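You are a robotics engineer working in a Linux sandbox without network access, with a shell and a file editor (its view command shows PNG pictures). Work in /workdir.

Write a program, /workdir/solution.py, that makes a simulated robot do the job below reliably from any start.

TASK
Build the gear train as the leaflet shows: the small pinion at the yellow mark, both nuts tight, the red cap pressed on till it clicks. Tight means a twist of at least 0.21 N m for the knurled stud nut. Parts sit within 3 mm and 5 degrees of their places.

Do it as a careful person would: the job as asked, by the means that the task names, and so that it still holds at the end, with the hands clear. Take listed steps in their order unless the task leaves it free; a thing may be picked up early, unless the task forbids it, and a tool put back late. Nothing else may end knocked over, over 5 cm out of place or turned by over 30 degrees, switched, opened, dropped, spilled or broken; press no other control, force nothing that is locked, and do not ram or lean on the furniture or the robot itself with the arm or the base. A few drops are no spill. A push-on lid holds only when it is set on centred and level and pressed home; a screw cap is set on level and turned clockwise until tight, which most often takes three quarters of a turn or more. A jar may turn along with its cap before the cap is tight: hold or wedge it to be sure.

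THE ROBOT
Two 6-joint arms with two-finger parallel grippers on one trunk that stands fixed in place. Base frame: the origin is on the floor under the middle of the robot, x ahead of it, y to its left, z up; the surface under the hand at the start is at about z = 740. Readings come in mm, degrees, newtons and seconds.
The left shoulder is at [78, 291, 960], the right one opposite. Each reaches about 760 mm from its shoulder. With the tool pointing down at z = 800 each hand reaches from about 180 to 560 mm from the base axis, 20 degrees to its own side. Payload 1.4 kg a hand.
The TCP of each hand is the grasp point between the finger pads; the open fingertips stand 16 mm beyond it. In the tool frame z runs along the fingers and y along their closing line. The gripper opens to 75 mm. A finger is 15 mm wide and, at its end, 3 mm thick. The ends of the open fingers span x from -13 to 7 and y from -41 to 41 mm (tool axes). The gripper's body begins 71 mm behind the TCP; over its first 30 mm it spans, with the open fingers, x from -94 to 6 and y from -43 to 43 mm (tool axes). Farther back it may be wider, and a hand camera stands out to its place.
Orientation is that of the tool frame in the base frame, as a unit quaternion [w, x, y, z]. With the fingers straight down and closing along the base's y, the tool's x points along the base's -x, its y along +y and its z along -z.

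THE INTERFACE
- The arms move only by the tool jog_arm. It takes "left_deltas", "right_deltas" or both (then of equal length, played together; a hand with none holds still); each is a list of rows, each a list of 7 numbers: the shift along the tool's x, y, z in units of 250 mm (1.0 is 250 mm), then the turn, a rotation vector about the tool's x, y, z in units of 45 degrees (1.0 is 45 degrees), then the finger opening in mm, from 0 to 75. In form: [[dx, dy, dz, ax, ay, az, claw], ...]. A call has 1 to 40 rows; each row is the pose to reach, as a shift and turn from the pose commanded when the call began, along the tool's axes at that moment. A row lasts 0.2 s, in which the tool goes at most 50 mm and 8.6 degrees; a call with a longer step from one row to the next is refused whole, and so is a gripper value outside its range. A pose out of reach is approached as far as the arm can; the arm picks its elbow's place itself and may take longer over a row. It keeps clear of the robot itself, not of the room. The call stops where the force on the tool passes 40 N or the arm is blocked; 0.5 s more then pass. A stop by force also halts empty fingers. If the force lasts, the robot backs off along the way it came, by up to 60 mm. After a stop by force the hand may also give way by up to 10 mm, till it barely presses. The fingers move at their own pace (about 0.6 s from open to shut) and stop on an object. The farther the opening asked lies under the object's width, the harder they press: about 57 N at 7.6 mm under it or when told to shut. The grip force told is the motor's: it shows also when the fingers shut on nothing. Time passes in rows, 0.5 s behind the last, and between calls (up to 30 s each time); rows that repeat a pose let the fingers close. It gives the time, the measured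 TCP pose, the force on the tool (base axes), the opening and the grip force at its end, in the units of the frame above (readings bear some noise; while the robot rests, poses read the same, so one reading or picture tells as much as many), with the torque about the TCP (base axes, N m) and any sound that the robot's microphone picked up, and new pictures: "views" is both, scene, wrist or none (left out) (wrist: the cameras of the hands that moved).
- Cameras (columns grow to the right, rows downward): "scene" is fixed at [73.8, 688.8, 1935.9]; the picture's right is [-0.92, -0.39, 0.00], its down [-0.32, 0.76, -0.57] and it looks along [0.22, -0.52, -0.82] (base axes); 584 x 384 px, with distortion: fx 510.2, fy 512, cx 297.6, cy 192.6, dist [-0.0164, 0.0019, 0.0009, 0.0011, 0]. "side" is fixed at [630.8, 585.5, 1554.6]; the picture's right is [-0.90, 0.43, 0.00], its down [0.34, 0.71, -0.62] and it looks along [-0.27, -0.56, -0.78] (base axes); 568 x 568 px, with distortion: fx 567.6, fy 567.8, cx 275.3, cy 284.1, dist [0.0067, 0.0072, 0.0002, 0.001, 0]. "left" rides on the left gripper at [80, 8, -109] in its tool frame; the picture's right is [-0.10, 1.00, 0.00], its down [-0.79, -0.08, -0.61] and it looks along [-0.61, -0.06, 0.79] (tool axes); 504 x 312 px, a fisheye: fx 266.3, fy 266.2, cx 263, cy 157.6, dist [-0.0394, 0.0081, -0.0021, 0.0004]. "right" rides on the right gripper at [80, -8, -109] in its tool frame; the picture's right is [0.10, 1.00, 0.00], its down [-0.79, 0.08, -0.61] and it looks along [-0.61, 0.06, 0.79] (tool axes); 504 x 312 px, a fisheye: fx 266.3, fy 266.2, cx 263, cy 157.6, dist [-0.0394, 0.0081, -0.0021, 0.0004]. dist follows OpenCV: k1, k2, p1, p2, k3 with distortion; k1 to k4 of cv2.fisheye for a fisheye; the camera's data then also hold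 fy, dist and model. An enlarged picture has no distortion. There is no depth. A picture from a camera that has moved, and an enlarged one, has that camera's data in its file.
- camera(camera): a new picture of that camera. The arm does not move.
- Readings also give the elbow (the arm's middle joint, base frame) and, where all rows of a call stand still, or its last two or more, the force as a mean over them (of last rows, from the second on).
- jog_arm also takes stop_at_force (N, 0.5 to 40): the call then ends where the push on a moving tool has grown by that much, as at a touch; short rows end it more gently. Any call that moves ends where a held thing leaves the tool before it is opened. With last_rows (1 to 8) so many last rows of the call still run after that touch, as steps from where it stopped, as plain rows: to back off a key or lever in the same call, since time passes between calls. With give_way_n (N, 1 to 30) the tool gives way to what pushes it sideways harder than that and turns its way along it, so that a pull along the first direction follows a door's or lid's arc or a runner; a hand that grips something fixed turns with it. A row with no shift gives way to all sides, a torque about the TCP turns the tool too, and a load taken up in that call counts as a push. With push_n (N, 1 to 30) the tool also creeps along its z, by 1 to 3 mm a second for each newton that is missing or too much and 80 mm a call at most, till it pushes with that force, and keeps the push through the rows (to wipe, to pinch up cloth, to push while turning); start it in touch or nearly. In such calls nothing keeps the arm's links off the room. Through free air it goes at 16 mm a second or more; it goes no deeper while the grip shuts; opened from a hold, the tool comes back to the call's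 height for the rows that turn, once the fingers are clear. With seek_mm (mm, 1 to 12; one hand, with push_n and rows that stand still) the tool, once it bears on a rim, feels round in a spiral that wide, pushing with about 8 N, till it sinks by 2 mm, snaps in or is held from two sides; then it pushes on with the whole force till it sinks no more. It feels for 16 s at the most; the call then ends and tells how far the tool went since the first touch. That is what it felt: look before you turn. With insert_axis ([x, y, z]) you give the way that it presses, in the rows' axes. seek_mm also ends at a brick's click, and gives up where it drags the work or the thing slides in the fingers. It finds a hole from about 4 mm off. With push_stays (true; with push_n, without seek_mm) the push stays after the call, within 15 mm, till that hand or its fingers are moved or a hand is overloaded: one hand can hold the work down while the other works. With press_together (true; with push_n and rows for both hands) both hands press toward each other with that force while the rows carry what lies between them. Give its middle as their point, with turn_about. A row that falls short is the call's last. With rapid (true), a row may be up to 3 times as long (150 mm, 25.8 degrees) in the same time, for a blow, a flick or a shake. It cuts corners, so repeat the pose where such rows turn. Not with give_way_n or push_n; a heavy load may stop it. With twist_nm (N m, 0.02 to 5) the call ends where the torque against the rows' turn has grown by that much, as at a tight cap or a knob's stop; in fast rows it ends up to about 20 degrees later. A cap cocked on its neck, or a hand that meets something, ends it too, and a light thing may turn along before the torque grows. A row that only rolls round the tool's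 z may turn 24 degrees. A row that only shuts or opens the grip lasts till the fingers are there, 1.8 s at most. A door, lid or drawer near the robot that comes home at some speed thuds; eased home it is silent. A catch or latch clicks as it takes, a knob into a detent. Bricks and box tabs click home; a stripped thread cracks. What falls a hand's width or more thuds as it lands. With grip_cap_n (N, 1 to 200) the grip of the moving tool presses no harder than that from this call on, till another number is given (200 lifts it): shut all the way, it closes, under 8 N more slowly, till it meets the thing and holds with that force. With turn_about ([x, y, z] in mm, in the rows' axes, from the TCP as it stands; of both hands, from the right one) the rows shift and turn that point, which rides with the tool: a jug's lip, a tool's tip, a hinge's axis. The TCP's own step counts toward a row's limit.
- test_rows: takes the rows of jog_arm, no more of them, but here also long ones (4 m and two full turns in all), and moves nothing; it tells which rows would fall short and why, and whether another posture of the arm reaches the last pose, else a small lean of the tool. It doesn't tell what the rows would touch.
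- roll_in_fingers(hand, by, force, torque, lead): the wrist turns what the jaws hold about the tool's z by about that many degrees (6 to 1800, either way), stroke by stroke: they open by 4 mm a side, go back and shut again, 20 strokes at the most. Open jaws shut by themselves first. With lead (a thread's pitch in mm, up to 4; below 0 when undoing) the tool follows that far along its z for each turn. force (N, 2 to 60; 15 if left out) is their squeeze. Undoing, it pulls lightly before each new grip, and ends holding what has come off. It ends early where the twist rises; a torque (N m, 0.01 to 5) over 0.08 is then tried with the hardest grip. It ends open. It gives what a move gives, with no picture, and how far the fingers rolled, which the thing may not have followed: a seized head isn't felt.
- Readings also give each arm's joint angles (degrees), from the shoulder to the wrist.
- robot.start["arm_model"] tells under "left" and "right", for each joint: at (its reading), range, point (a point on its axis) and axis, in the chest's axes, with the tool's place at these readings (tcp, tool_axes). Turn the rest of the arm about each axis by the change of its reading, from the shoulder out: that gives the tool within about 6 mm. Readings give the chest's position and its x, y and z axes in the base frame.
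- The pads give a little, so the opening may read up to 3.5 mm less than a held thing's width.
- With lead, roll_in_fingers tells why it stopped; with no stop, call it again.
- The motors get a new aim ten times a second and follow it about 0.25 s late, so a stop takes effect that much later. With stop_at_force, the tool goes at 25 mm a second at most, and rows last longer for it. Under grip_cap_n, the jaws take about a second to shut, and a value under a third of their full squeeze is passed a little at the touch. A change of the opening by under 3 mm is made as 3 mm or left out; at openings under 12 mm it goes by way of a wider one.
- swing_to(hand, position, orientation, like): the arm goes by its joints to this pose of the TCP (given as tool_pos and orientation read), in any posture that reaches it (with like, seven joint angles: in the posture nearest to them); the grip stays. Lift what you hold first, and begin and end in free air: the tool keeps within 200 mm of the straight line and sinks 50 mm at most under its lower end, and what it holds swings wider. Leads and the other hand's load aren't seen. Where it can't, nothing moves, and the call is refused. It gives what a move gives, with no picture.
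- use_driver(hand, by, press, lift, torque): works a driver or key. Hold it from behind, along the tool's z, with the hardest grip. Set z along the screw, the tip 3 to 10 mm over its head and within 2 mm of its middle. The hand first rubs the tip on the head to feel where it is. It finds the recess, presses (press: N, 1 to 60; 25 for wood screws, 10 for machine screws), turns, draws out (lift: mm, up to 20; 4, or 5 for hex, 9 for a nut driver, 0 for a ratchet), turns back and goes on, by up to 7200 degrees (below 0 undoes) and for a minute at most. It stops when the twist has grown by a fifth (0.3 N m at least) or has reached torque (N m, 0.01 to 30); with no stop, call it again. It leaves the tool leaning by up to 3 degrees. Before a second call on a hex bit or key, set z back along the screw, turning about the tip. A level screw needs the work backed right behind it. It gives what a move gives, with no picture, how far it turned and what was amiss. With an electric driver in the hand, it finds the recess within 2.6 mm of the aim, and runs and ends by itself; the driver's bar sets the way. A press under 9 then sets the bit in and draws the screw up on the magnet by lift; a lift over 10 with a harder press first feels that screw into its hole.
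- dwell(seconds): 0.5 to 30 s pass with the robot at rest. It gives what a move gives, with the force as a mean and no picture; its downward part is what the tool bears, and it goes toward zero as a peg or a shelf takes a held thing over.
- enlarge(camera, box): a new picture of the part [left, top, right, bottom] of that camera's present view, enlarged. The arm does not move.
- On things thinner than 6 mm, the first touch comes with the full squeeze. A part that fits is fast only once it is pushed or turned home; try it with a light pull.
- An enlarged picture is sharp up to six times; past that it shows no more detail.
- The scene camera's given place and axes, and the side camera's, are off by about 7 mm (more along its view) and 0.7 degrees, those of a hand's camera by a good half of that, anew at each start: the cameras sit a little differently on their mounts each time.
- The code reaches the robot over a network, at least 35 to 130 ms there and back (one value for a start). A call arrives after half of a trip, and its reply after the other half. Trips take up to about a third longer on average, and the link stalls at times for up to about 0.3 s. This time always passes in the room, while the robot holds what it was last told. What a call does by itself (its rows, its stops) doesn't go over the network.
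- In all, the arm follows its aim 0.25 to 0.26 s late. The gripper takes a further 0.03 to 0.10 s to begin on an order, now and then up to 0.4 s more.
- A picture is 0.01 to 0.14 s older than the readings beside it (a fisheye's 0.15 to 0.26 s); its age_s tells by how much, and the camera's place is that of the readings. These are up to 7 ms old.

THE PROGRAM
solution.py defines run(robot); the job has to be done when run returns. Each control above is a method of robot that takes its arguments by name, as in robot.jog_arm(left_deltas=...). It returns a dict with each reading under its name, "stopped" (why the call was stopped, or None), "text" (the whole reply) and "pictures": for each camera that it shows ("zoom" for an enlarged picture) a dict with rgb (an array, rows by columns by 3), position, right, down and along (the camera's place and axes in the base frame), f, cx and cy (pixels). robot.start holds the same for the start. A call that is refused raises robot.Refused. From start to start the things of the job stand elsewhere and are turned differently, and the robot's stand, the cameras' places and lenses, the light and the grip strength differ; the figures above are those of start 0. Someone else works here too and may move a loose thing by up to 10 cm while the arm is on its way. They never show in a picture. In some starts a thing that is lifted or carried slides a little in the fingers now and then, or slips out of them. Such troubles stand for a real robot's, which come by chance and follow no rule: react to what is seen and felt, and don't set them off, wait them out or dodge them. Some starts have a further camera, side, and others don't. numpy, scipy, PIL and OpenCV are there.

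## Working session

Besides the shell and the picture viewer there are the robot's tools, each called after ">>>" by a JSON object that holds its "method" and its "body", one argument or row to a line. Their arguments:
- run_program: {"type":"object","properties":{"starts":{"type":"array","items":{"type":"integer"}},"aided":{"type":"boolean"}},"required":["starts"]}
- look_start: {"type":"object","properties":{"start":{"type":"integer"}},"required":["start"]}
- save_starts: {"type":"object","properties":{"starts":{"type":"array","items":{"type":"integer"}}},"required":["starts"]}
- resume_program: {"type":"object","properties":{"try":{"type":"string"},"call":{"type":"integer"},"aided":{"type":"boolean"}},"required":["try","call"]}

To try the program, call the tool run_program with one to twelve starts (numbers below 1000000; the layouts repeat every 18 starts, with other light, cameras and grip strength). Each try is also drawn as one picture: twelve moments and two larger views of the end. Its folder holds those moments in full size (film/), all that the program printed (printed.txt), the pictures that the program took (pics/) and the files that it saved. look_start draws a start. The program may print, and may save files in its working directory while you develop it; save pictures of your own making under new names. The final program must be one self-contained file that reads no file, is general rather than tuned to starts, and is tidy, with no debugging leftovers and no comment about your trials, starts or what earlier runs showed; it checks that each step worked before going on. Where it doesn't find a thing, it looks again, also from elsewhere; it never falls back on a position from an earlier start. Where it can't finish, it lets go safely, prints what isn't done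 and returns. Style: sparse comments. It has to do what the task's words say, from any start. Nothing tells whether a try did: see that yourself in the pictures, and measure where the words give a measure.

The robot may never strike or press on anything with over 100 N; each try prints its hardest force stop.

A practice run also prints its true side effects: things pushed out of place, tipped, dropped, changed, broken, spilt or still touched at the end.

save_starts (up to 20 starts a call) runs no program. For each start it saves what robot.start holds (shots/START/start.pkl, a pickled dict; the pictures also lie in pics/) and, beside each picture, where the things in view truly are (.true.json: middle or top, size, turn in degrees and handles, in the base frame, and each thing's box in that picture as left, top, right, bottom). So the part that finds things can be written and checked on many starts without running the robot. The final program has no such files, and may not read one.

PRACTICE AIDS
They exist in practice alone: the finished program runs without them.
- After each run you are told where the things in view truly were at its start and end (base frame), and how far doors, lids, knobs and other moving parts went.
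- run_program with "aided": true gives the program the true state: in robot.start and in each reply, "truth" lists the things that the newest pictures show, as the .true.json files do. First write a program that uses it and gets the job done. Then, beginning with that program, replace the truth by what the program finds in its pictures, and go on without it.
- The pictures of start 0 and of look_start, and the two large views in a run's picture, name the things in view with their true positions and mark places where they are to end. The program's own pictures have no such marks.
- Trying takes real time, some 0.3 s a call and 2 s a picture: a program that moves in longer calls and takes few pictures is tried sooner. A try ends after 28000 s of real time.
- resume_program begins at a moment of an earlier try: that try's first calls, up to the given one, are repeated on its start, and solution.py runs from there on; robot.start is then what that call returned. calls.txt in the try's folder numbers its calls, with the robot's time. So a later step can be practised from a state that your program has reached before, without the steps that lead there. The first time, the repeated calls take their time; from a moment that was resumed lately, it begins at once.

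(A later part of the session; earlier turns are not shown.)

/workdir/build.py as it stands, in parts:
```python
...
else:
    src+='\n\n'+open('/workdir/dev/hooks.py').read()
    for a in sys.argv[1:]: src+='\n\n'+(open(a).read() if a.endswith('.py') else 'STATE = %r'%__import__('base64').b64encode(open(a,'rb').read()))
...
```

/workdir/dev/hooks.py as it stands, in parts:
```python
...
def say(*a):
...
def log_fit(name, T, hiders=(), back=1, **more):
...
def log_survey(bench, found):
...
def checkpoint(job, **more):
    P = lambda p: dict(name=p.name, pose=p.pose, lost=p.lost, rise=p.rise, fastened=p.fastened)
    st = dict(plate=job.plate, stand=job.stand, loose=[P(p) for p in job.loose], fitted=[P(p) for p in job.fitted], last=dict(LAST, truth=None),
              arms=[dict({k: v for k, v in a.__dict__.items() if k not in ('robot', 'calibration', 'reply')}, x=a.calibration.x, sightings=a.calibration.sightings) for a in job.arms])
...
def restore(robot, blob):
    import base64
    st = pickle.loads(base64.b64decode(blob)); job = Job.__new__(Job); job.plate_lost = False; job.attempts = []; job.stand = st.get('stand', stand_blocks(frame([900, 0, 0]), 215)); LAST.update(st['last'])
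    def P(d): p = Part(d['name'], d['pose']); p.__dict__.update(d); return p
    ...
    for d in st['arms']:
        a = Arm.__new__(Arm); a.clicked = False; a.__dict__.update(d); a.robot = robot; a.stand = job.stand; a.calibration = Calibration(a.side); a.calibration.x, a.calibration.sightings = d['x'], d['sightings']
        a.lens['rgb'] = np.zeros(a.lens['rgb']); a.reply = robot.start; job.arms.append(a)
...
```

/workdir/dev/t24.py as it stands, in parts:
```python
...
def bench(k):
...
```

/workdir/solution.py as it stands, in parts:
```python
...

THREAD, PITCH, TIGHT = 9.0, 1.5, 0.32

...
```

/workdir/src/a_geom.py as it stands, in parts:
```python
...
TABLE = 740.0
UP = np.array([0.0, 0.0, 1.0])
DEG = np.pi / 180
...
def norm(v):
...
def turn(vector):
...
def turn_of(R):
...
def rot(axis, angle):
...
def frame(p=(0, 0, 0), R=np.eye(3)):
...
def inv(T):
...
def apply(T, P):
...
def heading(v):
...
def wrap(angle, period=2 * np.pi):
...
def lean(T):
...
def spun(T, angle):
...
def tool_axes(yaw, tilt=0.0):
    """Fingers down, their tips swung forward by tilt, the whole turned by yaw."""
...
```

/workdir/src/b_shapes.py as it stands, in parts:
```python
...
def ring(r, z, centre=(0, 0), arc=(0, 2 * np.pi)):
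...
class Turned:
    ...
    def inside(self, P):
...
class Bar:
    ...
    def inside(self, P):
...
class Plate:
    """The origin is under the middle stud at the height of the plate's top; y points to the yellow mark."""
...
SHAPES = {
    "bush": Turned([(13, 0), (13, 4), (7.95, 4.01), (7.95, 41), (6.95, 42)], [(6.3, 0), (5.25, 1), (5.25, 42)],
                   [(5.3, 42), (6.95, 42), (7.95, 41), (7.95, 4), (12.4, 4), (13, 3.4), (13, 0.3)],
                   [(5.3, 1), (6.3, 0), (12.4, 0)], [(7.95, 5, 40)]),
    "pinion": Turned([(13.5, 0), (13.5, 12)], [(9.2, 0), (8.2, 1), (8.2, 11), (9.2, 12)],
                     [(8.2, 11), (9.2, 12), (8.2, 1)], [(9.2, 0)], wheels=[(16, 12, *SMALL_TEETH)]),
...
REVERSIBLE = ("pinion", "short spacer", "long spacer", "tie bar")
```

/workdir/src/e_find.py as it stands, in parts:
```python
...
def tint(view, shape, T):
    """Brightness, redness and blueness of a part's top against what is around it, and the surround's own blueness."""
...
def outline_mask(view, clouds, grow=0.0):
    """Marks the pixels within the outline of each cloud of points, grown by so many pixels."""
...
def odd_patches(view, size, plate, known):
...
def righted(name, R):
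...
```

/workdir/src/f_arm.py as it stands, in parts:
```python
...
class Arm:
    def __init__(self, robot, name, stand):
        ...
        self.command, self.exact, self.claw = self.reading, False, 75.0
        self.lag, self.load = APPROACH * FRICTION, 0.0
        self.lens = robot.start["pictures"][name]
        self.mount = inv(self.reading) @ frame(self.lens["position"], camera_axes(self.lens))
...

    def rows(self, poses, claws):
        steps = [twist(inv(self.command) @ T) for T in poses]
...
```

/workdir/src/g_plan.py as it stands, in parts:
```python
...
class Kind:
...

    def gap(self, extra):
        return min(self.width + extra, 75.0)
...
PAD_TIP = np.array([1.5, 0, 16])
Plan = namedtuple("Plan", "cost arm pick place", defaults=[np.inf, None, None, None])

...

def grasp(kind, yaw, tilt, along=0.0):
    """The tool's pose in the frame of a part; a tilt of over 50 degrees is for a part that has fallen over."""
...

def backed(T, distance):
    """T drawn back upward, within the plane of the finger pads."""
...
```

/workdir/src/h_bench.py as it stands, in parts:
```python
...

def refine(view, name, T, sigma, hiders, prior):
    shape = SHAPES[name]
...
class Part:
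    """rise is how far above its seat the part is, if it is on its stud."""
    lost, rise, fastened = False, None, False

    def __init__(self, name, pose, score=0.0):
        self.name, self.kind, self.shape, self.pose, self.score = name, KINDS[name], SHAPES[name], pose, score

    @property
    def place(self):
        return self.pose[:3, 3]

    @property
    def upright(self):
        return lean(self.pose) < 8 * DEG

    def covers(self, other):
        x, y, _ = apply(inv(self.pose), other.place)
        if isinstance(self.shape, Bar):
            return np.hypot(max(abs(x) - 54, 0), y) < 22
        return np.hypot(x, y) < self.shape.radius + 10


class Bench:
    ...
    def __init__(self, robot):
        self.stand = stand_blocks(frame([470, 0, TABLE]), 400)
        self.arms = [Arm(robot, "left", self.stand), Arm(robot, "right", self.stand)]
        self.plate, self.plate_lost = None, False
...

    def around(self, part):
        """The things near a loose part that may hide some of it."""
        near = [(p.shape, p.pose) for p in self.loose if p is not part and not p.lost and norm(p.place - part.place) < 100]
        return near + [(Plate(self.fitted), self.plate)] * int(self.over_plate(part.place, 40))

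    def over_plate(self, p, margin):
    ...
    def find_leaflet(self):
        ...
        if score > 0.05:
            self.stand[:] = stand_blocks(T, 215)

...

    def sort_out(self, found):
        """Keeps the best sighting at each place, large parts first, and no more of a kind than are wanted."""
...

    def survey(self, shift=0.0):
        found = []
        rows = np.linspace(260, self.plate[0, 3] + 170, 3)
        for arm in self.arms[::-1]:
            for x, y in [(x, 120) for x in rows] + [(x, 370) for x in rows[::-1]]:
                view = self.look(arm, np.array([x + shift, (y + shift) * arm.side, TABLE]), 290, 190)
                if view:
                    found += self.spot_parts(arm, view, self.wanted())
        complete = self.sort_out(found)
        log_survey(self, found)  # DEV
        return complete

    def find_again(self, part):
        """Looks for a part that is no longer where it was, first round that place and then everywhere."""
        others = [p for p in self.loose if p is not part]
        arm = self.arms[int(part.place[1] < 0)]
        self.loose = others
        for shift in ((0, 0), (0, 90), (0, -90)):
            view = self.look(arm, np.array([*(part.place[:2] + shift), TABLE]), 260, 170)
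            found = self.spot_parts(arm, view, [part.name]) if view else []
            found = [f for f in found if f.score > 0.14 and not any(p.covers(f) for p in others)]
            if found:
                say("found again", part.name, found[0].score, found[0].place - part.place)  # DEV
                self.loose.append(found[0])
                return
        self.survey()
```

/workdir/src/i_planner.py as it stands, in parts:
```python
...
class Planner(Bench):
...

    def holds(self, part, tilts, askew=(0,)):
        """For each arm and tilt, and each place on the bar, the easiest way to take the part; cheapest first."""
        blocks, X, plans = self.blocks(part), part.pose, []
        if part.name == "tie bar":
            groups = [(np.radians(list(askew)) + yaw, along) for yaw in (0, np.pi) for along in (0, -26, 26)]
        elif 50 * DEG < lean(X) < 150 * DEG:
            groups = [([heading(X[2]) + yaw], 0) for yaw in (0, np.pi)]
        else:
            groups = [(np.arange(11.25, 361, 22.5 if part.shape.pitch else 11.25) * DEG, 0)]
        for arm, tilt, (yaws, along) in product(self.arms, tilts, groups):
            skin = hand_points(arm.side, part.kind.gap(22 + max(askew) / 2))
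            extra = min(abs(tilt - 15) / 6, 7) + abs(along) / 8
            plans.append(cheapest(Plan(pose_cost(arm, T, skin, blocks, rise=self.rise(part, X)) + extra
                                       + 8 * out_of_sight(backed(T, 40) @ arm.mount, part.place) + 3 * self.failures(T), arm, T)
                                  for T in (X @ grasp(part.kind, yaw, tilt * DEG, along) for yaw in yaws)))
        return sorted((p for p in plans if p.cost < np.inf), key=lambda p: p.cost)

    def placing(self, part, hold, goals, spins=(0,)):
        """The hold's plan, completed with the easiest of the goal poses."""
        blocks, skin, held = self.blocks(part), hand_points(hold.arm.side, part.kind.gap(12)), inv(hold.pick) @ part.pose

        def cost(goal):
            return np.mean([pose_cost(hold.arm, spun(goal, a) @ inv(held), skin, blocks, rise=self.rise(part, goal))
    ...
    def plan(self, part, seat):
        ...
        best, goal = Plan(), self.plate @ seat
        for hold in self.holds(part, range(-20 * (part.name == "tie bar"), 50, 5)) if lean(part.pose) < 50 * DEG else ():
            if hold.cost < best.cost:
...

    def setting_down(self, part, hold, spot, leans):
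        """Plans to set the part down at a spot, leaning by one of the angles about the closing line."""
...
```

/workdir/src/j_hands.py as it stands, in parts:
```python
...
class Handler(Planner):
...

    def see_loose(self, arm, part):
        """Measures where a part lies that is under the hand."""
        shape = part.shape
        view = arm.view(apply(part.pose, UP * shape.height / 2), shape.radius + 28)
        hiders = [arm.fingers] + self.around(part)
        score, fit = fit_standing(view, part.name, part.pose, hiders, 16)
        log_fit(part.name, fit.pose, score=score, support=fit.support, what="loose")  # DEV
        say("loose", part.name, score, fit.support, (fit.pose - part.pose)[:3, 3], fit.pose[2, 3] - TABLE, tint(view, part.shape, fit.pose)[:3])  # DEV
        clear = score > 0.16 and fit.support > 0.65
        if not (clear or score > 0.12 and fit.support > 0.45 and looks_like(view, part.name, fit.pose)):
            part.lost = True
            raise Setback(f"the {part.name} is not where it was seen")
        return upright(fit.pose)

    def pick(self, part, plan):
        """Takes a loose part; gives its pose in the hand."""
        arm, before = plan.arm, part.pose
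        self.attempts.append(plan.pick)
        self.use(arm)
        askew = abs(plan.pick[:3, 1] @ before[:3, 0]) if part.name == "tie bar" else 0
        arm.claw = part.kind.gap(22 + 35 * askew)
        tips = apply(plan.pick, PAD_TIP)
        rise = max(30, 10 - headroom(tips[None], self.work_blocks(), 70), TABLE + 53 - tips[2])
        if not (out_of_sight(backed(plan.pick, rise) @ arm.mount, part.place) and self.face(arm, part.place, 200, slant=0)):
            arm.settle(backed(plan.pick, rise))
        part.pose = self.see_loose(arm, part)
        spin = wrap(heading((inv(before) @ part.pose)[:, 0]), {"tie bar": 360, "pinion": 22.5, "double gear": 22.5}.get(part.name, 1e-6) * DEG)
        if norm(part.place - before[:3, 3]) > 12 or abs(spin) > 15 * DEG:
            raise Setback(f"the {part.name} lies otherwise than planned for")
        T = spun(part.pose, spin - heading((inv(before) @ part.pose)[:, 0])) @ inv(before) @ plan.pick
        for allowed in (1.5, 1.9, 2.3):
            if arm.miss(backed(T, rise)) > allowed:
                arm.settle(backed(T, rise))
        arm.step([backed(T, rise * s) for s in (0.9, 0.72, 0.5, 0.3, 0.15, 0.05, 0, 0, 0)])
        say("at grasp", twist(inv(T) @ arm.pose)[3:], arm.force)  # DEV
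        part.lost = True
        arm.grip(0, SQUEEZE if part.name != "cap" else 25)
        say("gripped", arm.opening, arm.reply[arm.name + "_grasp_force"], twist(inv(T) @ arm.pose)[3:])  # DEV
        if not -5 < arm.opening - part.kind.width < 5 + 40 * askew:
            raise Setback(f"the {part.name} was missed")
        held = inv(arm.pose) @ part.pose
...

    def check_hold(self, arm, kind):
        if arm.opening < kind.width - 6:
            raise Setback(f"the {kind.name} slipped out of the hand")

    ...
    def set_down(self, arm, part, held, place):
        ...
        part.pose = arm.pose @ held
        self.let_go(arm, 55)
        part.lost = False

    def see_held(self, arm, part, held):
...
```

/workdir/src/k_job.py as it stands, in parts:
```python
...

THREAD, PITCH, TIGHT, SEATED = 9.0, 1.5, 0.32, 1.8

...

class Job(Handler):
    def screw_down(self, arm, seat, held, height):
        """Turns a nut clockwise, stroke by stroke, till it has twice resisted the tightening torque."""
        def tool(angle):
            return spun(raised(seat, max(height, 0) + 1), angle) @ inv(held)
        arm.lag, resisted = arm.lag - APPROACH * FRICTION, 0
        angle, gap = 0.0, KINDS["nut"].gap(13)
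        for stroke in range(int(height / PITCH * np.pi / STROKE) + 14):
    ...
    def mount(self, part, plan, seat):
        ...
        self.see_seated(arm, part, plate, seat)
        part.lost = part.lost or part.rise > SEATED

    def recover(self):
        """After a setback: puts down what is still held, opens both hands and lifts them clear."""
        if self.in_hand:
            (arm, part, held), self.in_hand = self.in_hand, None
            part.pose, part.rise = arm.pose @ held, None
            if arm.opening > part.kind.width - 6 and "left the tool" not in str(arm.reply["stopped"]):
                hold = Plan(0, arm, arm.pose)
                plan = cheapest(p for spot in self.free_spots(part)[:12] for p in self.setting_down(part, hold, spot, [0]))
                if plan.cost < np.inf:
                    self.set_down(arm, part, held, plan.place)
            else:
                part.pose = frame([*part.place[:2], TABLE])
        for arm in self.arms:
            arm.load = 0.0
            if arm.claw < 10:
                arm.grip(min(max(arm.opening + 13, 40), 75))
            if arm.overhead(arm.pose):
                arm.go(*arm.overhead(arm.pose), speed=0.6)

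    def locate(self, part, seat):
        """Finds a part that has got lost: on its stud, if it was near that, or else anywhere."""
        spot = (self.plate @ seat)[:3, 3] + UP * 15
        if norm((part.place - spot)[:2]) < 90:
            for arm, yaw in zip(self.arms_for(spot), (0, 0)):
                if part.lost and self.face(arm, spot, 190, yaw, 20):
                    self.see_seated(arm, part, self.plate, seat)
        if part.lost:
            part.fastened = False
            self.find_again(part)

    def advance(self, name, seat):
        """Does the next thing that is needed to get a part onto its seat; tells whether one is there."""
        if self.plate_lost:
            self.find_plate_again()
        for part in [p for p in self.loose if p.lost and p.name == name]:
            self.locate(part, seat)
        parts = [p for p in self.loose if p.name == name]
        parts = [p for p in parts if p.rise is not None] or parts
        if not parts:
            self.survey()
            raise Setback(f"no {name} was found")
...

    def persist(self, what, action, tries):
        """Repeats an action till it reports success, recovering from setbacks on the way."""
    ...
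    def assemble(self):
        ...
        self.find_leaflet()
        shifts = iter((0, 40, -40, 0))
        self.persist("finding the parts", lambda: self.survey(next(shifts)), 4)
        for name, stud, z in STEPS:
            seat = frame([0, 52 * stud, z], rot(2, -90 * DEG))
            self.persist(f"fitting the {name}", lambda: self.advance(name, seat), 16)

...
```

```bash
cd /workdir && python - <<'E'
def sub(p,a,b,new,incl=False):
    s=open(p).read();i=s.index(a);j=s.index(b,i) if b else len(s);open(p,'w').write(s[:i]+new+s[j:])
def rep(p,old,new):
    s=open(p).read();assert s.count(old)==1,(old,s.count(old));open(p,'w').write(s.replace(old,new))

# ---- bench
p='src/h_bench.py'
sub(p,'    @property\n    def upright(self):','    def covers(','''    @property
    def middle(self):
        return middle_of(self.shape, self.pose)

    @property
    def fallen(self):
        return lean(self.pose) > 45 * DEG

    @property
    def seated(self):
        return self.rise is not None and self.rise <= (3.0 if self.name == "cap" else 1.8)

''')
rep(p,'''    def covers(self, other):
        x, y, _ = apply(inv(self.pose), other.place)
        if isinstance(self.shape, Bar):
            return np.hypot(max(abs(x) - 54, 0), y) < 22
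        return np.hypot(x, y) < self.shape.radius + 10
''','''    def covers(self, other):
        x, y, _ = apply(inv(self.pose), other.place)
        if isinstance(self.shape, Bar):
            return np.hypot(max(abs(x) - 54, 0), y) < 22
        return np.hypot(x, y) < self.shape.radius + 10
''')
rep(p,'''    def around(self, part):
        """The things near a loose part that may hide some of it."""
        near = [(p.shape, p.pose) for p in self.loose if p is not part and not p.lost and norm(p.place - part.place) < 100]
        return near + [(Plate(self.fitted), self.plate)] * int(self.over_plate(part.place, 40))
''','''    def around(self, part, spot):
        """The things that may hide some of a loose part at a spot."""
        near = [(p.shape, p.pose) for p in self.loose if p is not part and not p.lost and norm(p.place - spot) < 100]
        return near + [(Plate(self.fitted), self.plate)] * int(self.over_plate(spot, 40))
''')
sub(p,'    def sort_out(self, found):',None,'''    def survey(self, shift=0.0):
        """Looks over the table and keeps the best sighting at each place, large parts first; tells if all are there."""
        found, kept, wanted = [], [], self.wanted()
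        rows = np.linspace(260, self.plate[0, 3] + 170, 3)
        for arm in self.arms[::-1]:
            for x, y in [(x, 120) for x in rows] + [(x, 370) for x in rows[::-1]]:
                view = self.look(arm, np.array([x + shift, (y + shift) * arm.side, TABLE]), 290, 190)
                if view:
                    found += self.spot_parts(arm, view, wanted)
        for part in sorted(found, key=lambda p: -p.score - 0.1 * (p.shape.radius > 30 and p.score > 0.135)):
            if part.score > 0.11 and wanted[part.name] and not any(p.covers(part) or part.covers(p) for p in kept):
                kept.append(part)
                wanted[part.name] -= 1
        self.loose = kept + [Part(name, self.plate, lost=True) for name, count in wanted.items() for _ in range(count)]
        log_survey(self, found)  # DEV
        return not any(wanted.values())

    def known_shapes(self, arm):
        """Clouds of points whose outlines cover all that is known to be in a picture."""
        parts = [apply(p.pose, p.shape.skin) for p in self.loose if not p.lost]
        on_plate = [apply(p.pose, p.shape.skin) for p in self.fitted]
        on_plate += [np.vstack([ring(5, z, (0, 52 * k))[:, :3] for z in (0, top)]) for k, top in Plate.studs.items()]
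        on_plate.append(list(product((-Plate.mark[0], Plate.mark[0]), Plate.mark[1:3], (0,))))
        hand = hand_points(arm.side, arm.opening)
        fingers = [apply(arm.pose, hand[(hand[:, 1] * s > 0) & (hand[:, 2] > -50)]) for s in (-1, 1)]
        leaflet = apply(self.leaflet, [(x, y, z) for x, z in ((-10, 0), (100, 0), (100, 200)) for y in (-225, 225)])
        return parts + [apply(self.plate, P) for P in on_plate] + fingers + [leaflet]

    def examine(self, arm, part, spot):
        """Zooms in on a spot and fits the lost part there; gives the merit of the fit and the pose."""
        shape = part.shape
        view = arm.view(spot, max(shape.radius, shape.height / 2) + 20)
        pixel = view.project(spot)
        levels = [z for z in Plate.level + np.arange(0, 65, 16) if self.over_plate(view.on_level(pixel, z + 10), 12)]
        levels += [TABLE] * int(not levels or not self.over_plate(view.on_level(pixel, TABLE + 10), -10))
        merit, T = fit_anyhow(view, part.name, pixel, levels, [arm.fingers] + self.around(part, spot))
        core = apply(T, 0.6 * shape.skin + UP * 0.2 * shape.height)
        rivals = [(p.shape, p.pose) for p in self.loose if not p.lost] + [(p.shape, self.plate @ p.pose) for p in self.fitted]
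        taken = any(norm(middle_of(s, V) - middle_of(shape, T)) < 9 or s.inside(apply(inv(V), core)).mean() > 0.25 for s, V in rivals)
        log_fit(part.name, T, merit=merit, what="lost")  # DEV
        say("  examine", part.name, merit, "taken" * taken, middle_of(shape, T), lean(T) / DEG)  # DEV
        return merit * (not taken and (part.name != "cap" or reddish(view, shape, T))), T

    def search(self, arm, view, part):
        """Examines whatever in the picture may be the lost part, the likeliest from close by; tells if it is there."""
        standing = [f for f in self.spot_parts(arm, view, [part.name]) if not any(p.covers(f) for p in self.loose if not p.lost)]
        spots, leads = [f.middle for f in standing if f.score > 0.14], []
        for pixel in odd_patches(view, min(part.shape.radius, 40), self.plate, self.known_shapes(arm))[:7]:
            high = view.on_level(pixel, Plate.level + 15)
            spots.append(high if self.over_plate(high, 5) else view.on_level(pixel, TABLE + 10))
        for spot in spots:
            if all(merit < 1 for merit, _ in leads):
                leads.append(self.examine(arm, part, spot))
        for merit, T in sorted(leads, key=lambda lead: -lead[0])[:2]:
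            if merit > 0.58 and self.face(arm, middle_of(part.shape, T), 170, 30, 0):
                merit, T = self.examine(arm, part, middle_of(part.shape, T))
                if merit > (0.72 if part.name == "nut" else 0.85):
                    part.pose, part.lost = T, False
                    return True
        return False

    def find_again(self, part, yaw):
        """Looks for a part that is no longer where it was, first round that place and then everywhere."""
        last = np.r_[part.place[:2], TABLE]
        grid = [np.array([x, y, TABLE]) for x in np.linspace(260, self.plate[0, 3] + 190, 3) for y in range(-500, 501, 200)]
        spots = [(last, yaw), (last, yaw + 40)] + [(p, yaw) for p in sorted(grid, key=lambda p: norm(p - last))]
        for spot, turned in spots:
            for arm in self.arms_for(spot):
                view = self.look(arm, spot, 260, 170, turned, 0)
                if view and self.search(arm, view, part):
                    return True
                if view:
                    break
        return False
''')
rep(p,'''    lost, rise, fastened = False, None, False

    def __init__(self, name, pose, score=0.0):
        self.name, self.kind, self.shape, self.pose, self.score = name, KINDS[name], SHAPES[name], pose, score
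''','''    rise, fastened = None, False

    def __init__(self, name, pose, score=0.0, lost=False):
        self.name, self.kind, self.shape = name, KINDS[name], SHAPES[name]
        self.pose, self.score, self.lost = pose, score, lost
''')
rep(p,'''def refine(view''','''def reddish(view, shape, T):
    """Whether what lies within a part's outline is clearly redder than the rest of the picture."""
    redness = np.log(view.light[..., 0] / view.light[..., 1])
    within = outline_mask(view, [apply(T, shape.skin)])
    return within.any() and np.median(redness[within]) > np.median(redness) + 0.35


def refine(view''')
rep(p,'''        self.stand = stand_blocks(frame([470, 0, TABLE]), 400)
''','''        self.leaflet, self.stand = frame([900, 0, TABLE]), stand_blocks(frame([470, 0, TABLE]), 400)
''')
rep(p,'''            self.stand[:] = stand_blocks(T, 215)''','''            self.leaflet, self.stand[:] = T, stand_blocks(T, 215)''')

# ---- grasps
p='src/g_plan.py'
sub(p,'    def gap(self, extra):','KINDS =','''    def span(self, T):
        """How wide the part is between the fingers of a tool at the pose T in its frame."""
        if self.name == "tie bar":
            return self.width + 30 * abs(T[0, 1])
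        return self.shape.height if abs(T[2, 1]) > 0.7 else self.width


''')
rep(p,'''Plan = namedtuple("Plan", "cost arm pick place", defaults=[np.inf, None, None, None])''','''Plan = namedtuple("Plan", "cost arm pick gap place", defaults=[np.inf, None, None, None, None])''')
sub(p,'def grasp(kind','def backed(','''def grasps(kind, X, tilt, askew):
    """Tool poses that take a part that stands at X, in groups of like ones, each with an extra cost."""
    def grasp(yaw, along):
        R = tool_axes(yaw * DEG, tilt)
        return X @ frame([along, 0, kind.clear + 5.6 * abs(np.sin(tilt))] - R @ PAD_TIP, R)

    if kind.name == "tie bar":
        return [(abs(along) / 8, [grasp(yaw + a, along) for a in askew]) for yaw in (0, 180) for along in (0, -26, 26)]
    return [(0, [grasp(yaw, 0) for yaw in np.arange(11.25, 361, 22.5 if kind.shape.pitch else 11.25)])]


def fallen_grasps(kind, X, tilt):
    """Likewise for a part that is upside down or on its side; then it may also be taken by its ends."""
    def grasp(yaw, height):
        R = tool_axes(yaw, tilt)
        spot = apply(X, UP * height)
        return frame([*spot[:2], max(spot[2], foot_of(kind.shape, X) + 8.7)] - R @ (PAD_TIP - UP * 4), R)

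    waist = (kind.clear + kind.shape.height) / 2
    if lean(X) > 165 * DEG:
        return [(0, [grasp(yaw, waist) for yaw in np.arange(0, 360, 15) * DEG])]
    across = [(0, [grasp(heading(X[:, 2]) + yaw, waist)]) for yaw in (0, np.pi)]
    by_ends = [(2, [grasp(heading(X[:, 2]) + yaw, kind.shape.height / 2) for yaw in (-np.pi / 2, np.pi / 2)])]
    return across + by_ends * int(abs(X[2, 2]) < 0.25 and 0 <= tilt < 35 * DEG)


''')

# ---- planner
p='src/i_planner.py'
sub(p,'    def holds(self','    def placing(','''    def holds(self, part, tilts, askew=(0,)):
        """For each arm, tilt and group of grasps, the easiest way to take the part; cheapest first."""
        X, kind, foot = part.pose, part.kind, foot_of(part.shape, part.pose)
        blocks = [[*b[:-1], b[-1] - 4 * (b[-1] < foot + 4)] for b in self.blocks(part)]
        rise, plans = self.rise(part, X), []

        def hold(arm, T, extra):
            for spare, cramped in ((22, 0), (14, 4), (9, 8)):
                gap = min(kind.span(inv(X) @ T) + spare, 75.0)
                cost = pose_cost(arm, T, hand_points(arm.side, gap), blocks, 2.5 if spare > 9 else 1, rise)
                if cost < np.inf:
                    blind = out_of_sight(backed(T, 40) @ arm.mount, part.place)
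                    return Plan(cost + extra + cramped + 8 * blind + 3 * self.failures(T), arm, T, gap)
            return Plan()

        for arm, tilt in product(self.arms, tilts):
            for extra, poses in fallen_grasps(kind, X, tilt * DEG) if part.fallen else grasps(kind, X, tilt * DEG, askew):
                extra += 0 if part.fallen else min(abs(tilt - 15) / 6, 7)
                plans.append(cheapest(hold(arm, T, extra) for T in poses if arm.reaches(T, 5 * DEG)))
        return sorted((p for p in plans if p.cost < np.inf), key=lambda p: p.cost)

''')
rep(p,'''        blocks, skin, held = self.blocks(part), hand_points(hold.arm.side, part.kind.gap(12)), inv(hold.pick) @ part.pose
''','''        blocks, held = self.blocks(part), inv(hold.pick) @ part.pose
        skin = hand_points(hold.arm.side, part.kind.span(inv(held)) + 12)
''')
rep(p,'''        for hold in self.holds(part, range(-20 * (part.name == "tie bar"), 50, 5)) if lean(part.pose) < 50 * DEG else ():''','''        for hold in () if part.fallen else self.holds(part, range(-20 * (part.name == "tie bar"), 50, 5)):''')
sub(p,'    def setting_down(',None,'''    def setting_down(self, part, hold, spot):
        """Plans to set the part down at a spot in a way in which it comes to rest, each with the pose of that rest."""
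        held = inv(hold.pick) @ part.pose
        level = np.arctan2(-held[0, 2], -held[2, 2])
        tilts = {np.clip(wrap(level + s * a), low * DEG, high * DEG) for a in stable_leans(part.name) for s in (-1, 1)
                 for low, high in ((-35, 50), (-27, 43))}
        options = []
        for tilt, yaw in product(sorted(tilts), np.arange(-90, 91, 15 if part.name == "tie bar" else 45) * DEG):
            R = tool_axes(bearing(hold.arm, spot) + yaw, tilt) @ held[:3, :3]
            rest, off = righted(part.name, R)
            if off < (4 if part.shape.radius > 30 else 13 if lean(rest) > 45 * DEG else 26) * DEG:
                plan = self.placing(part, hold, [resting(part.shape, R, spot)])
                options.append((plan._replace(cost=plan.cost + (off / (9 * DEG)) ** 2), resting(part.shape, rest, spot)))
        return [option for option in options if option[0].cost < np.inf]

    def prospect(self, part, pose, seat):
        """How awkward the rest will be once the part lies at a pose."""
        then = Part(part.name, pose)
        self.loose[self.loose.index(part)] = then
        if not then.fallen:
            cost = 0 if seat is None else min(self.plan(then, seat).cost, 30)
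        elif lean(pose) > 135 * DEG:
            cost = 70
        else:
            holds = self.holds(then, (-35, -27, 35, 43))
            cost = 35 + min([h.cost for h in holds if abs(h.pick[:3, 2] @ pose[:3, 2]) > 0.45 and
                             (part.name in REVERSIBLE or h.pick[:3, 2] @ pose[:3, 2] < 0)] + [25])
        self.loose[self.loose.index(then)] = part
        return cost

    def staging(self, part, seat):
        """A plan to put a part down where it is nearer to being taken as its seat requires."""
        tilts = (-35, -27, -15, 0, 15, 27, 35, 43) if part.fallen else range(-20, 55, 5)
        holds = next(filter(None, (self.holds(part, tilts, {-a, a}) for a in (0, 25, 35, 45, 55))), [])
        holds = [h for arm in self.arms for h in [h for h in holds if h.arm is arm][:20 if part.fallen else 4]]
        plans = []
        for spot in self.free_spots(part)[:60:3] if holds else ():
            options = sorted((o for hold in holds for o in self.setting_down(part, hold, spot)),
                             key=lambda o: o[0].cost + lean(o[1]) / DEG)
            plans += [plan._replace(cost=plan.cost + 2 * self.prospect(part, rest, seat))
                      for plan, rest in options[:12 if part.name == "tie bar" or part.fallen else 1]]
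            if sum(p.cost < 60 for p in plans) >= 5 or len(plans) > 60:
                break
        return cheapest(plans)

    def making_room(self, part):
        """A neighbour that may be in the way of taking the part, with a plan to put that aside."""
        near = [p for p in self.loose if p is not part and not p.lost and norm(p.middle - part.middle) < p.shape.radius + 70]
        for other in sorted(near, key=lambda p: norm(p.middle - part.middle)):
            plan = self.staging(other, None)
            if plan.cost < np.inf:
                return other, plan
        return part, Plan()
''')

# ---- hands
p='src/j_hands.py'
sub(p,'    def see_loose(','    def check_hold(','''    def see_loose(self, arm, part):
        """Measures where a part lies that is under the hand."""
        view = arm.view(part.middle, part.shape.radius + 28)
        hiders = [arm.fingers] + self.around(part, part.place)
        if lean(part.pose) > 4 * DEG:
            merit, T = fit_tumbled(view, part.name, part.pose, hiders, 10)
            found = merit > 0.65
            log_fit(part.name, T, merit=merit, what="loose")  # DEV
            say("tumbled", part.name, merit, (T - part.pose)[:3, 3], lean(T) / DEG)  # DEV
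        else:
            score, fit = fit_standing(view, part.name, upright(part.pose), hiders, 16)
            T, clear = upright(fit.pose), score > 0.16 and fit.support > 0.65
            found = clear or score > 0.12 and fit.support > 0.45 and looks_like(view, part.name, T)
            log_fit(part.name, fit.pose, score=score, support=fit.support, what="loose")  # DEV
            say("loose", part.name, score, fit.support, (fit.pose - part.pose)[:3, 3], fit.pose[2, 3] - TABLE, tint(view, part.shape, fit.pose)[:3])  # DEV
        if not found:
            part.lost = True
            raise Setback(f"the {part.name} is not where it was seen")
        return T

    def pick(self, part, plan):
        """Takes a loose part; gives its pose in the hand."""
        arm, before = plan.arm, part.pose
        self.attempts.append(plan.pick)
        self.use(arm)
        arm.claw = plan.gap
        tips = apply(plan.pick, PAD_TIP)
        rise = max(30, 10 - headroom(tips[None], self.work_blocks(), 70), TABLE + 53 - tips[2])
        if not (out_of_sight(backed(plan.pick, rise) @ arm.mount, part.place) and self.face(arm, part.place, 200, slant=0)):
            arm.settle(backed(plan.pick, rise))
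        part.pose = self.see_loose(arm, part)
        swung = frame(part.place, turn(np.cross(before[:3, 2], part.pose[:3, 2])) @ before[:3, :3])
        period = {"tie bar": 360, "pinion": 22.5, "double gear": 22.5}.get(part.name, 1e-6) * DEG
        change = spun(swung, wrap(heading((inv(swung) @ part.pose)[:, 0]), period)) @ inv(before)
        if norm(part.place - before[:3, 3]) > 12 or norm(turn_of(change)) > 15 * DEG or before[:3, 2] @ part.pose[:3, 2] < 0:
            raise Setback(f"the {part.name} lies otherwise than planned for")
        T = change @ plan.pick
        for allowed in (1.5, 1.9, 2.3):
            if arm.miss(backed(T, rise)) > allowed:
                arm.settle(backed(T, rise))
        arm.step([backed(T, rise * s) for s in (0.9, 0.72, 0.5, 0.3, 0.15, 0.05, 0, 0, 0)])
        say("at grasp", twist(inv(T) @ arm.pose)[3:], arm.force)  # DEV
        part.lost = True
        arm.grip(0, SQUEEZE if part.name != "cap" else 25)
        say("gripped", arm.opening, arm.reply[arm.name + "_grasp_force"], twist(inv(T) @ arm.pose)[3:])  # DEV
        span = part.kind.span(inv(part.pose) @ T)
        if not min(span, part.kind.width) - 5 < arm.opening < span + 5:
            raise Setback(f"the {part.name} was missed")
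        held = inv(arm.pose) @ part.pose
        held[1, 3] = (inv(T) @ part.pose)[1, 3]
        self.in_hand, arm.load, arm.holding = (arm, part, held), part.kind.weight, min(span, part.kind.width)
        return held

''')
rep(p,'''        if arm.opening < kind.width - 6:
            raise Setback(f"the {kind.name} slipped out of the hand")''','''        if arm.empty:
            raise Setback(f"the {kind.name} slipped out of the hand")''')
rep(p,'''        self.let_go(arm, 55)
        part.lost = False
''','''        self.let_go(arm, 55)
        part.lost = lean(part.pose) > 4 * DEG
''')
p='src/f_arm.py'
rep(p,'''        self.lag, self.load = APPROACH * FRICTION, 0.0
''','''        self.lag, self.load, self.holding = APPROACH * FRICTION, 0.0, 0.0
''')
rep(p,'''    def rows(self, poses, claws):''','''    @property
    def empty(self):
        """Whether the fingers have shut well past the width of what they took."""
        return self.opening < self.holding - 6

    def rows(self, poses, claws):''')

# ---- job
p='src/k_job.py'
rep(p,'THREAD, PITCH, TIGHT, SEATED = 9.0, 1.5, 0.32, 1.8','THREAD, PITCH, TIGHT = 9.0, 1.5, 0.32')
rep(p,'KINDS["nut"].gap(13)','KINDS["nut"].width + 13')
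rep(p,'part.lost = part.lost or part.rise > SEATED','part.lost = not part.seated')
sub(p,'    def recover(','    def persist(','''    def recover(self):
        """After a setback: puts down what is still held, opens both hands and lifts them clear."""
        if self.in_hand:
            (arm, part, held), self.in_hand = self.in_hand, None
            part.pose, part.rise = arm.pose @ held, None
            if not arm.empty and "left the tool" not in str(arm.reply["stopped"]):
                options = [o for spot in self.free_spots(part)[:12] for o in self.setting_down(part, Plan(0, arm, arm.pose), spot)]
                if options:
                    self.set_down(arm, part, held, min(options, key=lambda o: o[0].cost + lean(o[1]) / DEG)[0].place)
            else:
                part.pose = frame([*part.place[:2], TABLE])
        for arm in self.arms:
            arm.load = 0.0
            if arm.claw < 10:
                arm.grip(min(max(arm.opening + 13, 40), 75))
            if arm.overhead(arm.pose):
                arm.go(*arm.overhead(arm.pose), speed=0.6)

    def locate(self, part, seat):
        """Finds a part that has got lost: on its stud, if it was near that, or else anywhere."""
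        spot = (self.plate @ seat)[:3, 3] + UP * 15
        if norm((part.place - spot)[:2]) < 90:
            for arm in self.arms_for(spot):
                if part.lost and self.face(arm, spot, 190, 0, 20):
                    self.see_seated(arm, part, self.plate, seat)
        if part.lost:
            part.fastened = False
            if not self.find_again(part, -35 * self.searches):
                self.searches += 1
                if self.searches > 1:
                    raise GiveUp(f"the {part.name} is nowhere to be seen")
                self.survey()

    def advance(self, name, seat):
        """Does the next thing that is needed to get a part onto its seat; tells whether one is there."""
        if self.plate_lost:
            self.find_plate_again()
        parts = [p for p in self.loose if p.name == name]
        for part in parts:
            if part.lost:
                self.locate(part, seat)
                return False
        parts = [p for p in parts if p.rise is not None] or [p for p in parts if self.over_plate(p.middle, 0)] or parts
        part = parts[0]
        if part.seated and (part.fastened or name not in ("nut", "cap")):
            self.loose.remove(part)
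            part.pose = frame(seat[:3, 3], (inv(self.plate) @ part.pose)[:3, :3])
            self.fitted.append(part)
            return True
        plan, part = min(((self.plan(p, seat), p) for p in parts), key=lambda option: option[0].cost)
        if plan.cost < np.inf:
            say("PLAN", name, plan.cost, plan.arm.name, plan.gap, np.degrees(plan.arm.calibration.joints(plan.pick)), np.degrees(plan.arm.calibration.joints(plan.place)))  # DEV
            self.mount(part, plan, seat)
            return False
        plan = self.staging(part, seat)
        if plan.cost == np.inf:
            part, plan = self.making_room(part)
        if plan.cost == np.inf:
            raise GiveUp(f"the {name} is out of reach")
        say("STAGE", part.name, plan.cost, plan.arm.name, plan.gap, plan.place[:3, 3], lean(part.pose) / DEG, lean(plan.place @ inv(plan.pick) @ part.pose) / DEG)  # DEV
        self.set_down(plan.arm, part, self.pick(part, plan), plan.place)
        return False

''')
rep(p,'''        shifts = iter((0, 40, -40, 0))
        self.persist("finding the parts", lambda: self.survey(next(shifts)), 4)
''','''        shifts = [-40, 40, 0]
        self.persist("finding the parts", lambda: not shifts or self.survey(shifts.pop()), 5)
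''')
rep(p,'self.advance(name, seat), 16)','self.advance(name, seat), 24)')
rep(p,'''class Job(Handler):
''','''class Job(Handler):
    searches = 0

''')
p='dev/hooks.py'
rep(p,"job.attempts = [];","job.attempts = []; job.leaflet = st.get('leaflet', frame([900, 0, TABLE]));")
rep(p,"st = dict(plate=job.plate,","st = dict(leaflet=job.leaflet, plate=job.plate,")
rep(p,"a.clicked = False;","a.clicked = False; a.holding = 0;")
E
grep -n "gap(\|\.upright\|SEATED\|sort_out\|grasp(" src/*.py | grep -v DEV; export OMP_NUM_THREADS=1 OPENBLAS_NUM_THREADS=1; (python dev/t24.py 0 > /tmp/o0 2>&1 & python dev/t24.py 1 > /tmp/o1 2>&1; wait); sort -n /tmp/o0 /tmp/o1
```

```text
src/g_plan.py:32:    def grasp(yaw, along):
src/g_plan.py:37:        return [(abs(along) / 8, [grasp(yaw + a, along) for a in askew]) for yaw in (0, 180) for along in (0, -26, 26)]
src/g_plan.py:38:    return [(0, [grasp(yaw, 0) for yaw in np.arange(11.25, 361, 22.5 if kind.shape.pitch else 11.25)])]
src/g_plan.py:43:    def grasp(yaw, height):
src/g_plan.py:50:        return [(0, [grasp(yaw, waist) for yaw in np.arange(0, 360, 15) * DEG])]
src/g_plan.py:51:    across = [(0, [grasp(heading(X[:, 2]) + yaw, waist)]) for yaw in (0, np.pi)]
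src/g_plan.py:52:    by_ends = [(2, [grasp(heading(X[:, 2]) + yaw, kind.shape.height / 2) for yaw in (-np.pi / 2, np.pi / 2)])]
0 [405. -50.] l15:2 r30:4 l30:5 l15:3 l20:4 r15:1 l15:2 r15:0 (0)r15:6 l15:3 r20:5 r15:3 4s
1 [355.   0.] l15:2 l15:2 l15:3 l15:2 r15:3 r15:1 l15:2 r15:1 (0)r15:6 l15:3 Dl30:7 r20:5 5s
2 [455.   0.] l15:1 l15:1 r15:1 l15:2 r15:3 r15:0 l20:3 r15:0 (26)r20:10 l15:3 Dl45:22 r15:3 4s
3 [ 305. -100.] r15:2 l15:3 l45:16 r15:3 r15:3 r15:2 l15:3 r15:1 (-0)r15:5 r15:4 l20:6 r15:4 7s
4 [405. -50.] l15:1 r15:2 l20:2 l15:2 l20:4 r15:0 l15:2 r15:0 (-0)r15:5 l15:3 l35:8 r15:3 5s
5 [355.   0.] l15:1 l15:2 l15:2 l15:3 l15:3 r15:1 l15:2 r15:1 (0)r15:5 l15:3 l15:4 r15:4 6s
6 [405.   0.] l15:1 r15:2 r15:2 l15:2 l15:3 r15:0 r15:2 r15:1 [r15](-26)l35:11 l15:3 l15:3 r15:4 9s
7 [405. -50.] r15:1 l15:2 l20:3 l15:2 l20:4 r15:0 l15:2 r15:1 (-26)r15:8 l15:3 l25:5 r15:3 5s
8 [355. -50.] l15:2 r40:9 Dl45:15 l15:3 l15:3 r15:0 l15:2 r15:1 (-26)r10:13 l15:3 l15:4 r15:4 6s
9 [ 355. -100.] l15:2 l15:2 r40:9 l15:3 r15:3 r15:1 r15:2 r15:1 (0)r15:5 l15:4 r20:4 r15:3 7s
10 [ 405. -100.] r15:1 r15:2 r15:2 l15:3 l25:5 r15:0 l15:2 r15:1 (-0)r15:5 r15:3 l35:8 r15:3 6s
11 [505. -50.] l20:2 r15:2 l35:5 l20:3 l35:6 r15:0 l20:3 r15:1 [r40](26)r15:6 l25:5 l45:9 r15:3 6s
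12 [455.  50.] l15:1 l15:1 l20:2 l15:2 l25:4 r20:1 l15:2 r15:1 (26)r15:8 l15:3 l20:4 r20:5 4s
13 [355. 100.] l15:1 l15:1 l-0:4 l15:2 l15:3 r15:1 l15:1 r15:1 (-0)r15:6 l15:3 l15:3 r15:4 6s
14 [405. 100.] l15:1 l15:1 l20:2 l15:2 l15:2 r20:2 l15:1 r15:1 (26)r15:6 l15:3 l15:3 r30:7 4s
15 [405. -50.] l15:1 l15:2 r20:2 l15:2 r15:3 r15:1 l15:2 r15:1 (0)r15:7 l15:3 l20:6 r15:4 5s
16 [455. -50.] l15:1 r15:2 l25:3 l20:3 r25:5 r15:0 l20:3 r15:1 [r15](26)r-5:13 l15:3 r25:6 r15:4 5s
17 [405.   0.] l15:2 r20:2 l25:3 l15:2 l15:3 r15:1 l15:2 r15:1 (0)r15:6 l15:3 l25:5 r15:4 4s
```

```bash
cd /workdir && cat > dev/t57.py <<'E'
from t24 import *
rng=np.random.default_rng(int(sys.argv[1]))
for k in range(int(sys.argv[1]),18,2):
  for step,a in ((0,97),(4,90),(6,90),(9,90),(9,180),(11,180)):
    if rng.random()<.5: continue
    b=bench(k)
    for name,stud,z in STEPS[:step]:
        p=[p for p in b.loose if p.name==name]
        if p: b.loose.remove(p[0])
        b.fitted.append(Part(name,frame([0,52*stud,z],rot(2,-90*DEG))))
    name,stud,z=STEPS[step];seat=frame([0,52*stud,z],rot(2,-90*DEG));part=[p for p in b.loose if p.name==name]
    if not part: continue
    part=part[0]
    while True:
        xy=part.place+(b.plate[:3,3]-part.place)*rng.random()+rng.normal(0,50,3);xy[2]=Plate.level if b.over_plate(xy,-5) else TABLE
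        T=resting(part.shape,rot(2,rng.uniform(0,6.3))@rot(1,a*DEG),xy)
        if clearance(apply(T,part.shape.skin)+UP*.5,b.blocks(part))>0: break
    part.pose=T;out='%d %s %d at %s:'%(k,name,a,np.round(xy));t0=time.time()
    for it in range(6):
        pl=b.plan(part,seat)
        if pl.arm: out+=' OK %.0f'%pl.cost;break
        who=part;st=b.staging(part,seat)
        if not st.arm: who,st=b.making_room(part)
        if not st.arm: out+=' FAIL';break
        V=st.place@inv(st.pick)@who.pose;R,off=righted(who.name,V[:3,:3]);ends=abs((inv(who.pose)@st.pick)[2,1])>.7
        tl2=lambda T:np.arctan2(-T[2,0],-T[2,2])/DEG
        out+=' [%s%s%s gap%.0f t%.0f>%.0f l%.0f c%.0f]'%('' if who is part else who.name+' ',st.arm.name[0],' ends'*ends,st.gap-who.kind.span(inv(who.pose)@st.pick),tl2(st.pick),tl2(st.place),lean(V)/DEG,st.cost)
        who.pose=resting(who.shape,R,np.r_[middle_of(who.shape,V)[:2],TABLE])
    print(out,'%.0fs'%(time.time()-t0),flush=True)
E
sed -i "s/' ends'\*ends/' ends'*int(ends)/" dev/t57.py
export OMP_NUM_THREADS=1 OPENBLAS_NUM_THREADS=1; (timeout 500 python dev/t57.py 0 > /tmp/o0 2>&1 & timeout 500 python dev/t57.py 1 > /tmp/o1 2>&1; wait); sort -n /tmp/o0 /tmp/o1
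```

```text
0 bush 97 at [617. 144. 740.]: [l gap22 t35>35 l97 c74] [l gap22 t-27>50 l20 c12] OK 2 6s
0 long spacer 90 at [328. 159. 740.]: [l gap22 t-35>43 l168 c7] OK 2 4s
0 nut 180 at [460. 193. 740.]: [l gap22 t-35>43 l102 c76] [l gap22 t-27>43 l20 c12] OK 3 6s
0 short spacer 90 at [446. 133. 740.]: [l gap22 t43>-35 l168 c13] OK 4 2s
1 bush 97 at [366. -48. 762.]: [r gap22 t-0>-0 l97 c72] [r gap22 t43>-35 l19 c11] OK 2 5s
1 cap 180 at [418. -30. 740.]: [r gap22 t-0>-0 l180 c143] [r gap22 t43>-35 l102 c77] [r gap22 t-27>43 l20 c14] OK 4 5s
1 nut 180 at [434.  81. 740.]: [l gap14 t43>-35 l102 c88] [l gap22 t-35>43 l12 c10] OK 3 7s
1 nut 90 at [468. 105. 740.]: [l gap22 t27>27 l90 c72] [l gap22 t-35>43 l12 c10] OK 3 6s
1 short spacer 90 at [429.  24. 740.]: [l gap22 t35>-35 l20 c20] OK 4 3s
2 cap 180 at [422.  45. 762.]: [l gap9 t43>-35 l102 c87] [l gap22 t-35>43 l12 c12] OK 4 9s
2 long spacer 90 at [538.  70. 740.]: [l gap22 t43>-35 l168 c12] OK 2 3s
3 cap 180 at [ 392. -222.  740.]: [r gap22 t-35>43 l102 c76] [r gap22 t-35>43 l12 c11] OK 4 5s
3 long spacer 90 at [369.  81. 740.]: [l gap22 t43>-35 l168 c12] OK 3 6s
3 nut 90 at [372.   4. 740.]: [l ends gap22 t-0>43 l90 c77] [l gap22 t-35>43 l12 c14] OK 4 9s
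3 short spacer 90 at [273. -68. 762.]: [l gap22 t-27>43 l160 c17] OK 3 5s
4 bush 97 at [427. -38. 762.]: [r ends gap22 t27>27 l97 c77] [r gap22 t43>-35 l19 c12] OK 1 4s
4 cap 180 at [ 591. -279.  740.]: [r gap22 t43>-35 l102 c78] [r gap22 t-35>43 l12 c11] OK 3 5s
4 long spacer 90 at [497. -41. 740.]: [l gap22 t35>-35 l160 c14] OK 2 3s
4 nut 90 at [619.  15. 740.]: [l gap22 t43>-35 l12 c11] OK 3 3s
5 cap 180 at [ 334. -108.  762.]: [r gap22 t43>-35 l102 c77] [r gap22 t43>-35 l12 c14] OK 4 6s
6 nut 180 at [360. 196. 740.]: [l gap22 t-35>43 l102 c75] [l gap22 t-27>43 l20 c12] OK 3 6s
6 nut 90 at [266. 155. 740.]: [l gap22 t-35>43 l12 c12] OK 3 10s
6 short spacer 90 at [448. 165. 740.]: [l gap22 t-35>43 l12 c10] OK 3 4s
7 bush 97 at [444.  18. 762.]: [l gap22 t15>15 l97 c75] [l gap22 t-27>50 l20 c12] OK 2 7s
7 cap 180 at [ 426. -155.  762.]: [r gap22 t-35>43 l102 c78] [r gap22 t-35>43 l12 c10] OK 3 5s
8 bush 97 at [402. 151. 740.]: [l ends gap22 t-0>-0 l97 c74] [l gap22 t-15>-15 l97 c72] [l gap22 t43>-35 l19 c10] OK 2 6s
8 long spacer 90 at [323.  -8. 762.]: FAIL 0s
8 nut 90 at [440.  60. 740.]: [l gap22 t-0>-0 l90 c72] [l gap22 t-27>43 l20 c12] OK 3 7s
9 long spacer 90 at [ 376. -207.  762.]: [r gap22 t-35>43 l12 c9] OK 2 4s
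9 nut 180 at [422. -12. 740.]: [l gap22 t15>15 l180 c142] [l gap22 t43>-35 l102 c76] [l gap22 t-35>43 l12 c14] OK 4 11s
9 nut 90 at [446.  34. 740.]: [l gap22 t15>15 l90 c72] [l gap22 t-27>43 l20 c13] OK 4 8s
9 short spacer 90 at [250. 134. 740.]: [l gap22 t-35>43 l168 c10] OK 3 6s
10 long spacer 90 at [271. 137. 740.]: [l gap22 t-35>43 l12 c8] OK 2 6s
10 nut 90 at [ 323. -108.  740.]: [r gap14 t43>-35 l12 c19] OK 3 8s
11 nut 180 at [594.   9. 740.]: [l gap22 t43>-35 l102 c79] [l gap22 t-35>43 l12 c14] OK 5 8s
11 short spacer 90 at [435. 254. 740.]: [l gap22 t43>-35 l168 c17] OK 6 3s
12 bush 97 at [479. 140. 762.]: [l gap9 t43>-35 l19 c20] OK 1 2s
12 long spacer 90 at [484. 259. 740.]: [l gap22 t43>-35 l168 c10] OK 1 2s
12 nut 180 at [621. 196. 740.]: [l gap22 t43>-35 l102 c78] [l gap22 t-35>43 l12 c9] OK 3 6s
13 bush 97 at [519. 331. 740.]: [l gap22 t15>15 l97 c72] [l gap22 t-35>50 l12 c4] OK 1 4s
13 long spacer 90 at [431. 215. 740.]: [l gap9 t-35>43 l168 c18] OK 1 4s
13 nut 180 at [427. 204. 740.]: [l gap9 t43>-35 l102 c88] [l gap22 t43>-35 l12 c12] OK 3 3s
13 nut 90 at [447. 196. 740.]: [l gap22 t-0>0 l90 c71] [l gap22 t-35>43 l12 c10] OK 3 6s
14 bush 97 at [574. 130. 740.]: [l ends gap22 t27>27 l97 c78] [l gap22 t15>15 l97 c73] [l gap22 t43>-35 l19 c12] OK 2 9s
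14 cap 180 at [590.  14. 740.]: [r gap22 t43>-35 l102 c76] [r gap22 t-27>43 l20 c18] OK 5 6s
14 long spacer 90 at [585. 175. 740.]: [l gap22 t43>-35 l168 c10] OK 1 2s
14 nut 180 at [362. 159. 762.]: [l gap22 t43>-35 l102 c78] [l gap22 t43>-35 l12 c12] OK 3 4s
14 nut 90 at [424. 191. 762.]: [l gap22 t-0>0 l90 c72] [l gap22 t43>-35 l12 c10] OK 3 6s
14 short spacer 90 at [276.  97. 740.]: [l gap22 t-35>43 l168 c13] OK 3 4s
15 long spacer 90 at [326. 122. 740.]: [l gap22 t-35>43 l168 c8] OK 2 5s
15 nut 180 at [469.  91. 740.]: [l gap22 t43>-35 l102 c78] [l gap22 t-27>43 l20 c16] OK 3 9s
15 nut 90 at [441.   2. 762.]: [l gap22 t-0>-0 l90 c73] [l gap22 t-27>43 l20 c12] OK 3 7s
16 bush 97 at [287.  49. 740.]: [l gap22 t-0>-0 l97 c71] [l gap22 t43>-35 l19 c10] OK 1 7s
16 nut 180 at [422. 102. 740.]: [l gap22 t43>-35 l102 c76] [l gap22 t-35>43 l12 c12] OK 3 8s
16 nut 90 at [422. 127. 740.]: [l gap22 t-0>-0 l90 c71] [l gap22 t-27>43 l20 c11] OK 3 6s
16 short spacer 90 at [354. -27. 740.]: [r gap22 t43>-35 l12 c14] OK 3 3s
17 cap 180 at [ 482. -112.  740.]: [r gap22 t-35>43 l102 c81] [r gap22 t-27>43 l20 c13] OK 4 5s
17 long spacer 90 at [514. 115. 740.]: [l gap9 t-27>50 l13 c20] OK 2 3s
17 nut 180 at [539.  -6. 740.]: [r gap22 t43>-35 l102 c78] [r gap22 t-35>43 l12 c12] OK 3 6s
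17 nut 90 at [591.   9. 740.]: [r gap22 t43>-35 l12 c13] OK 3 3s
17 short spacer 90 at [485. 154. 740.]: [l gap22 t35>-35 l160 c15] OK 3 2s
```

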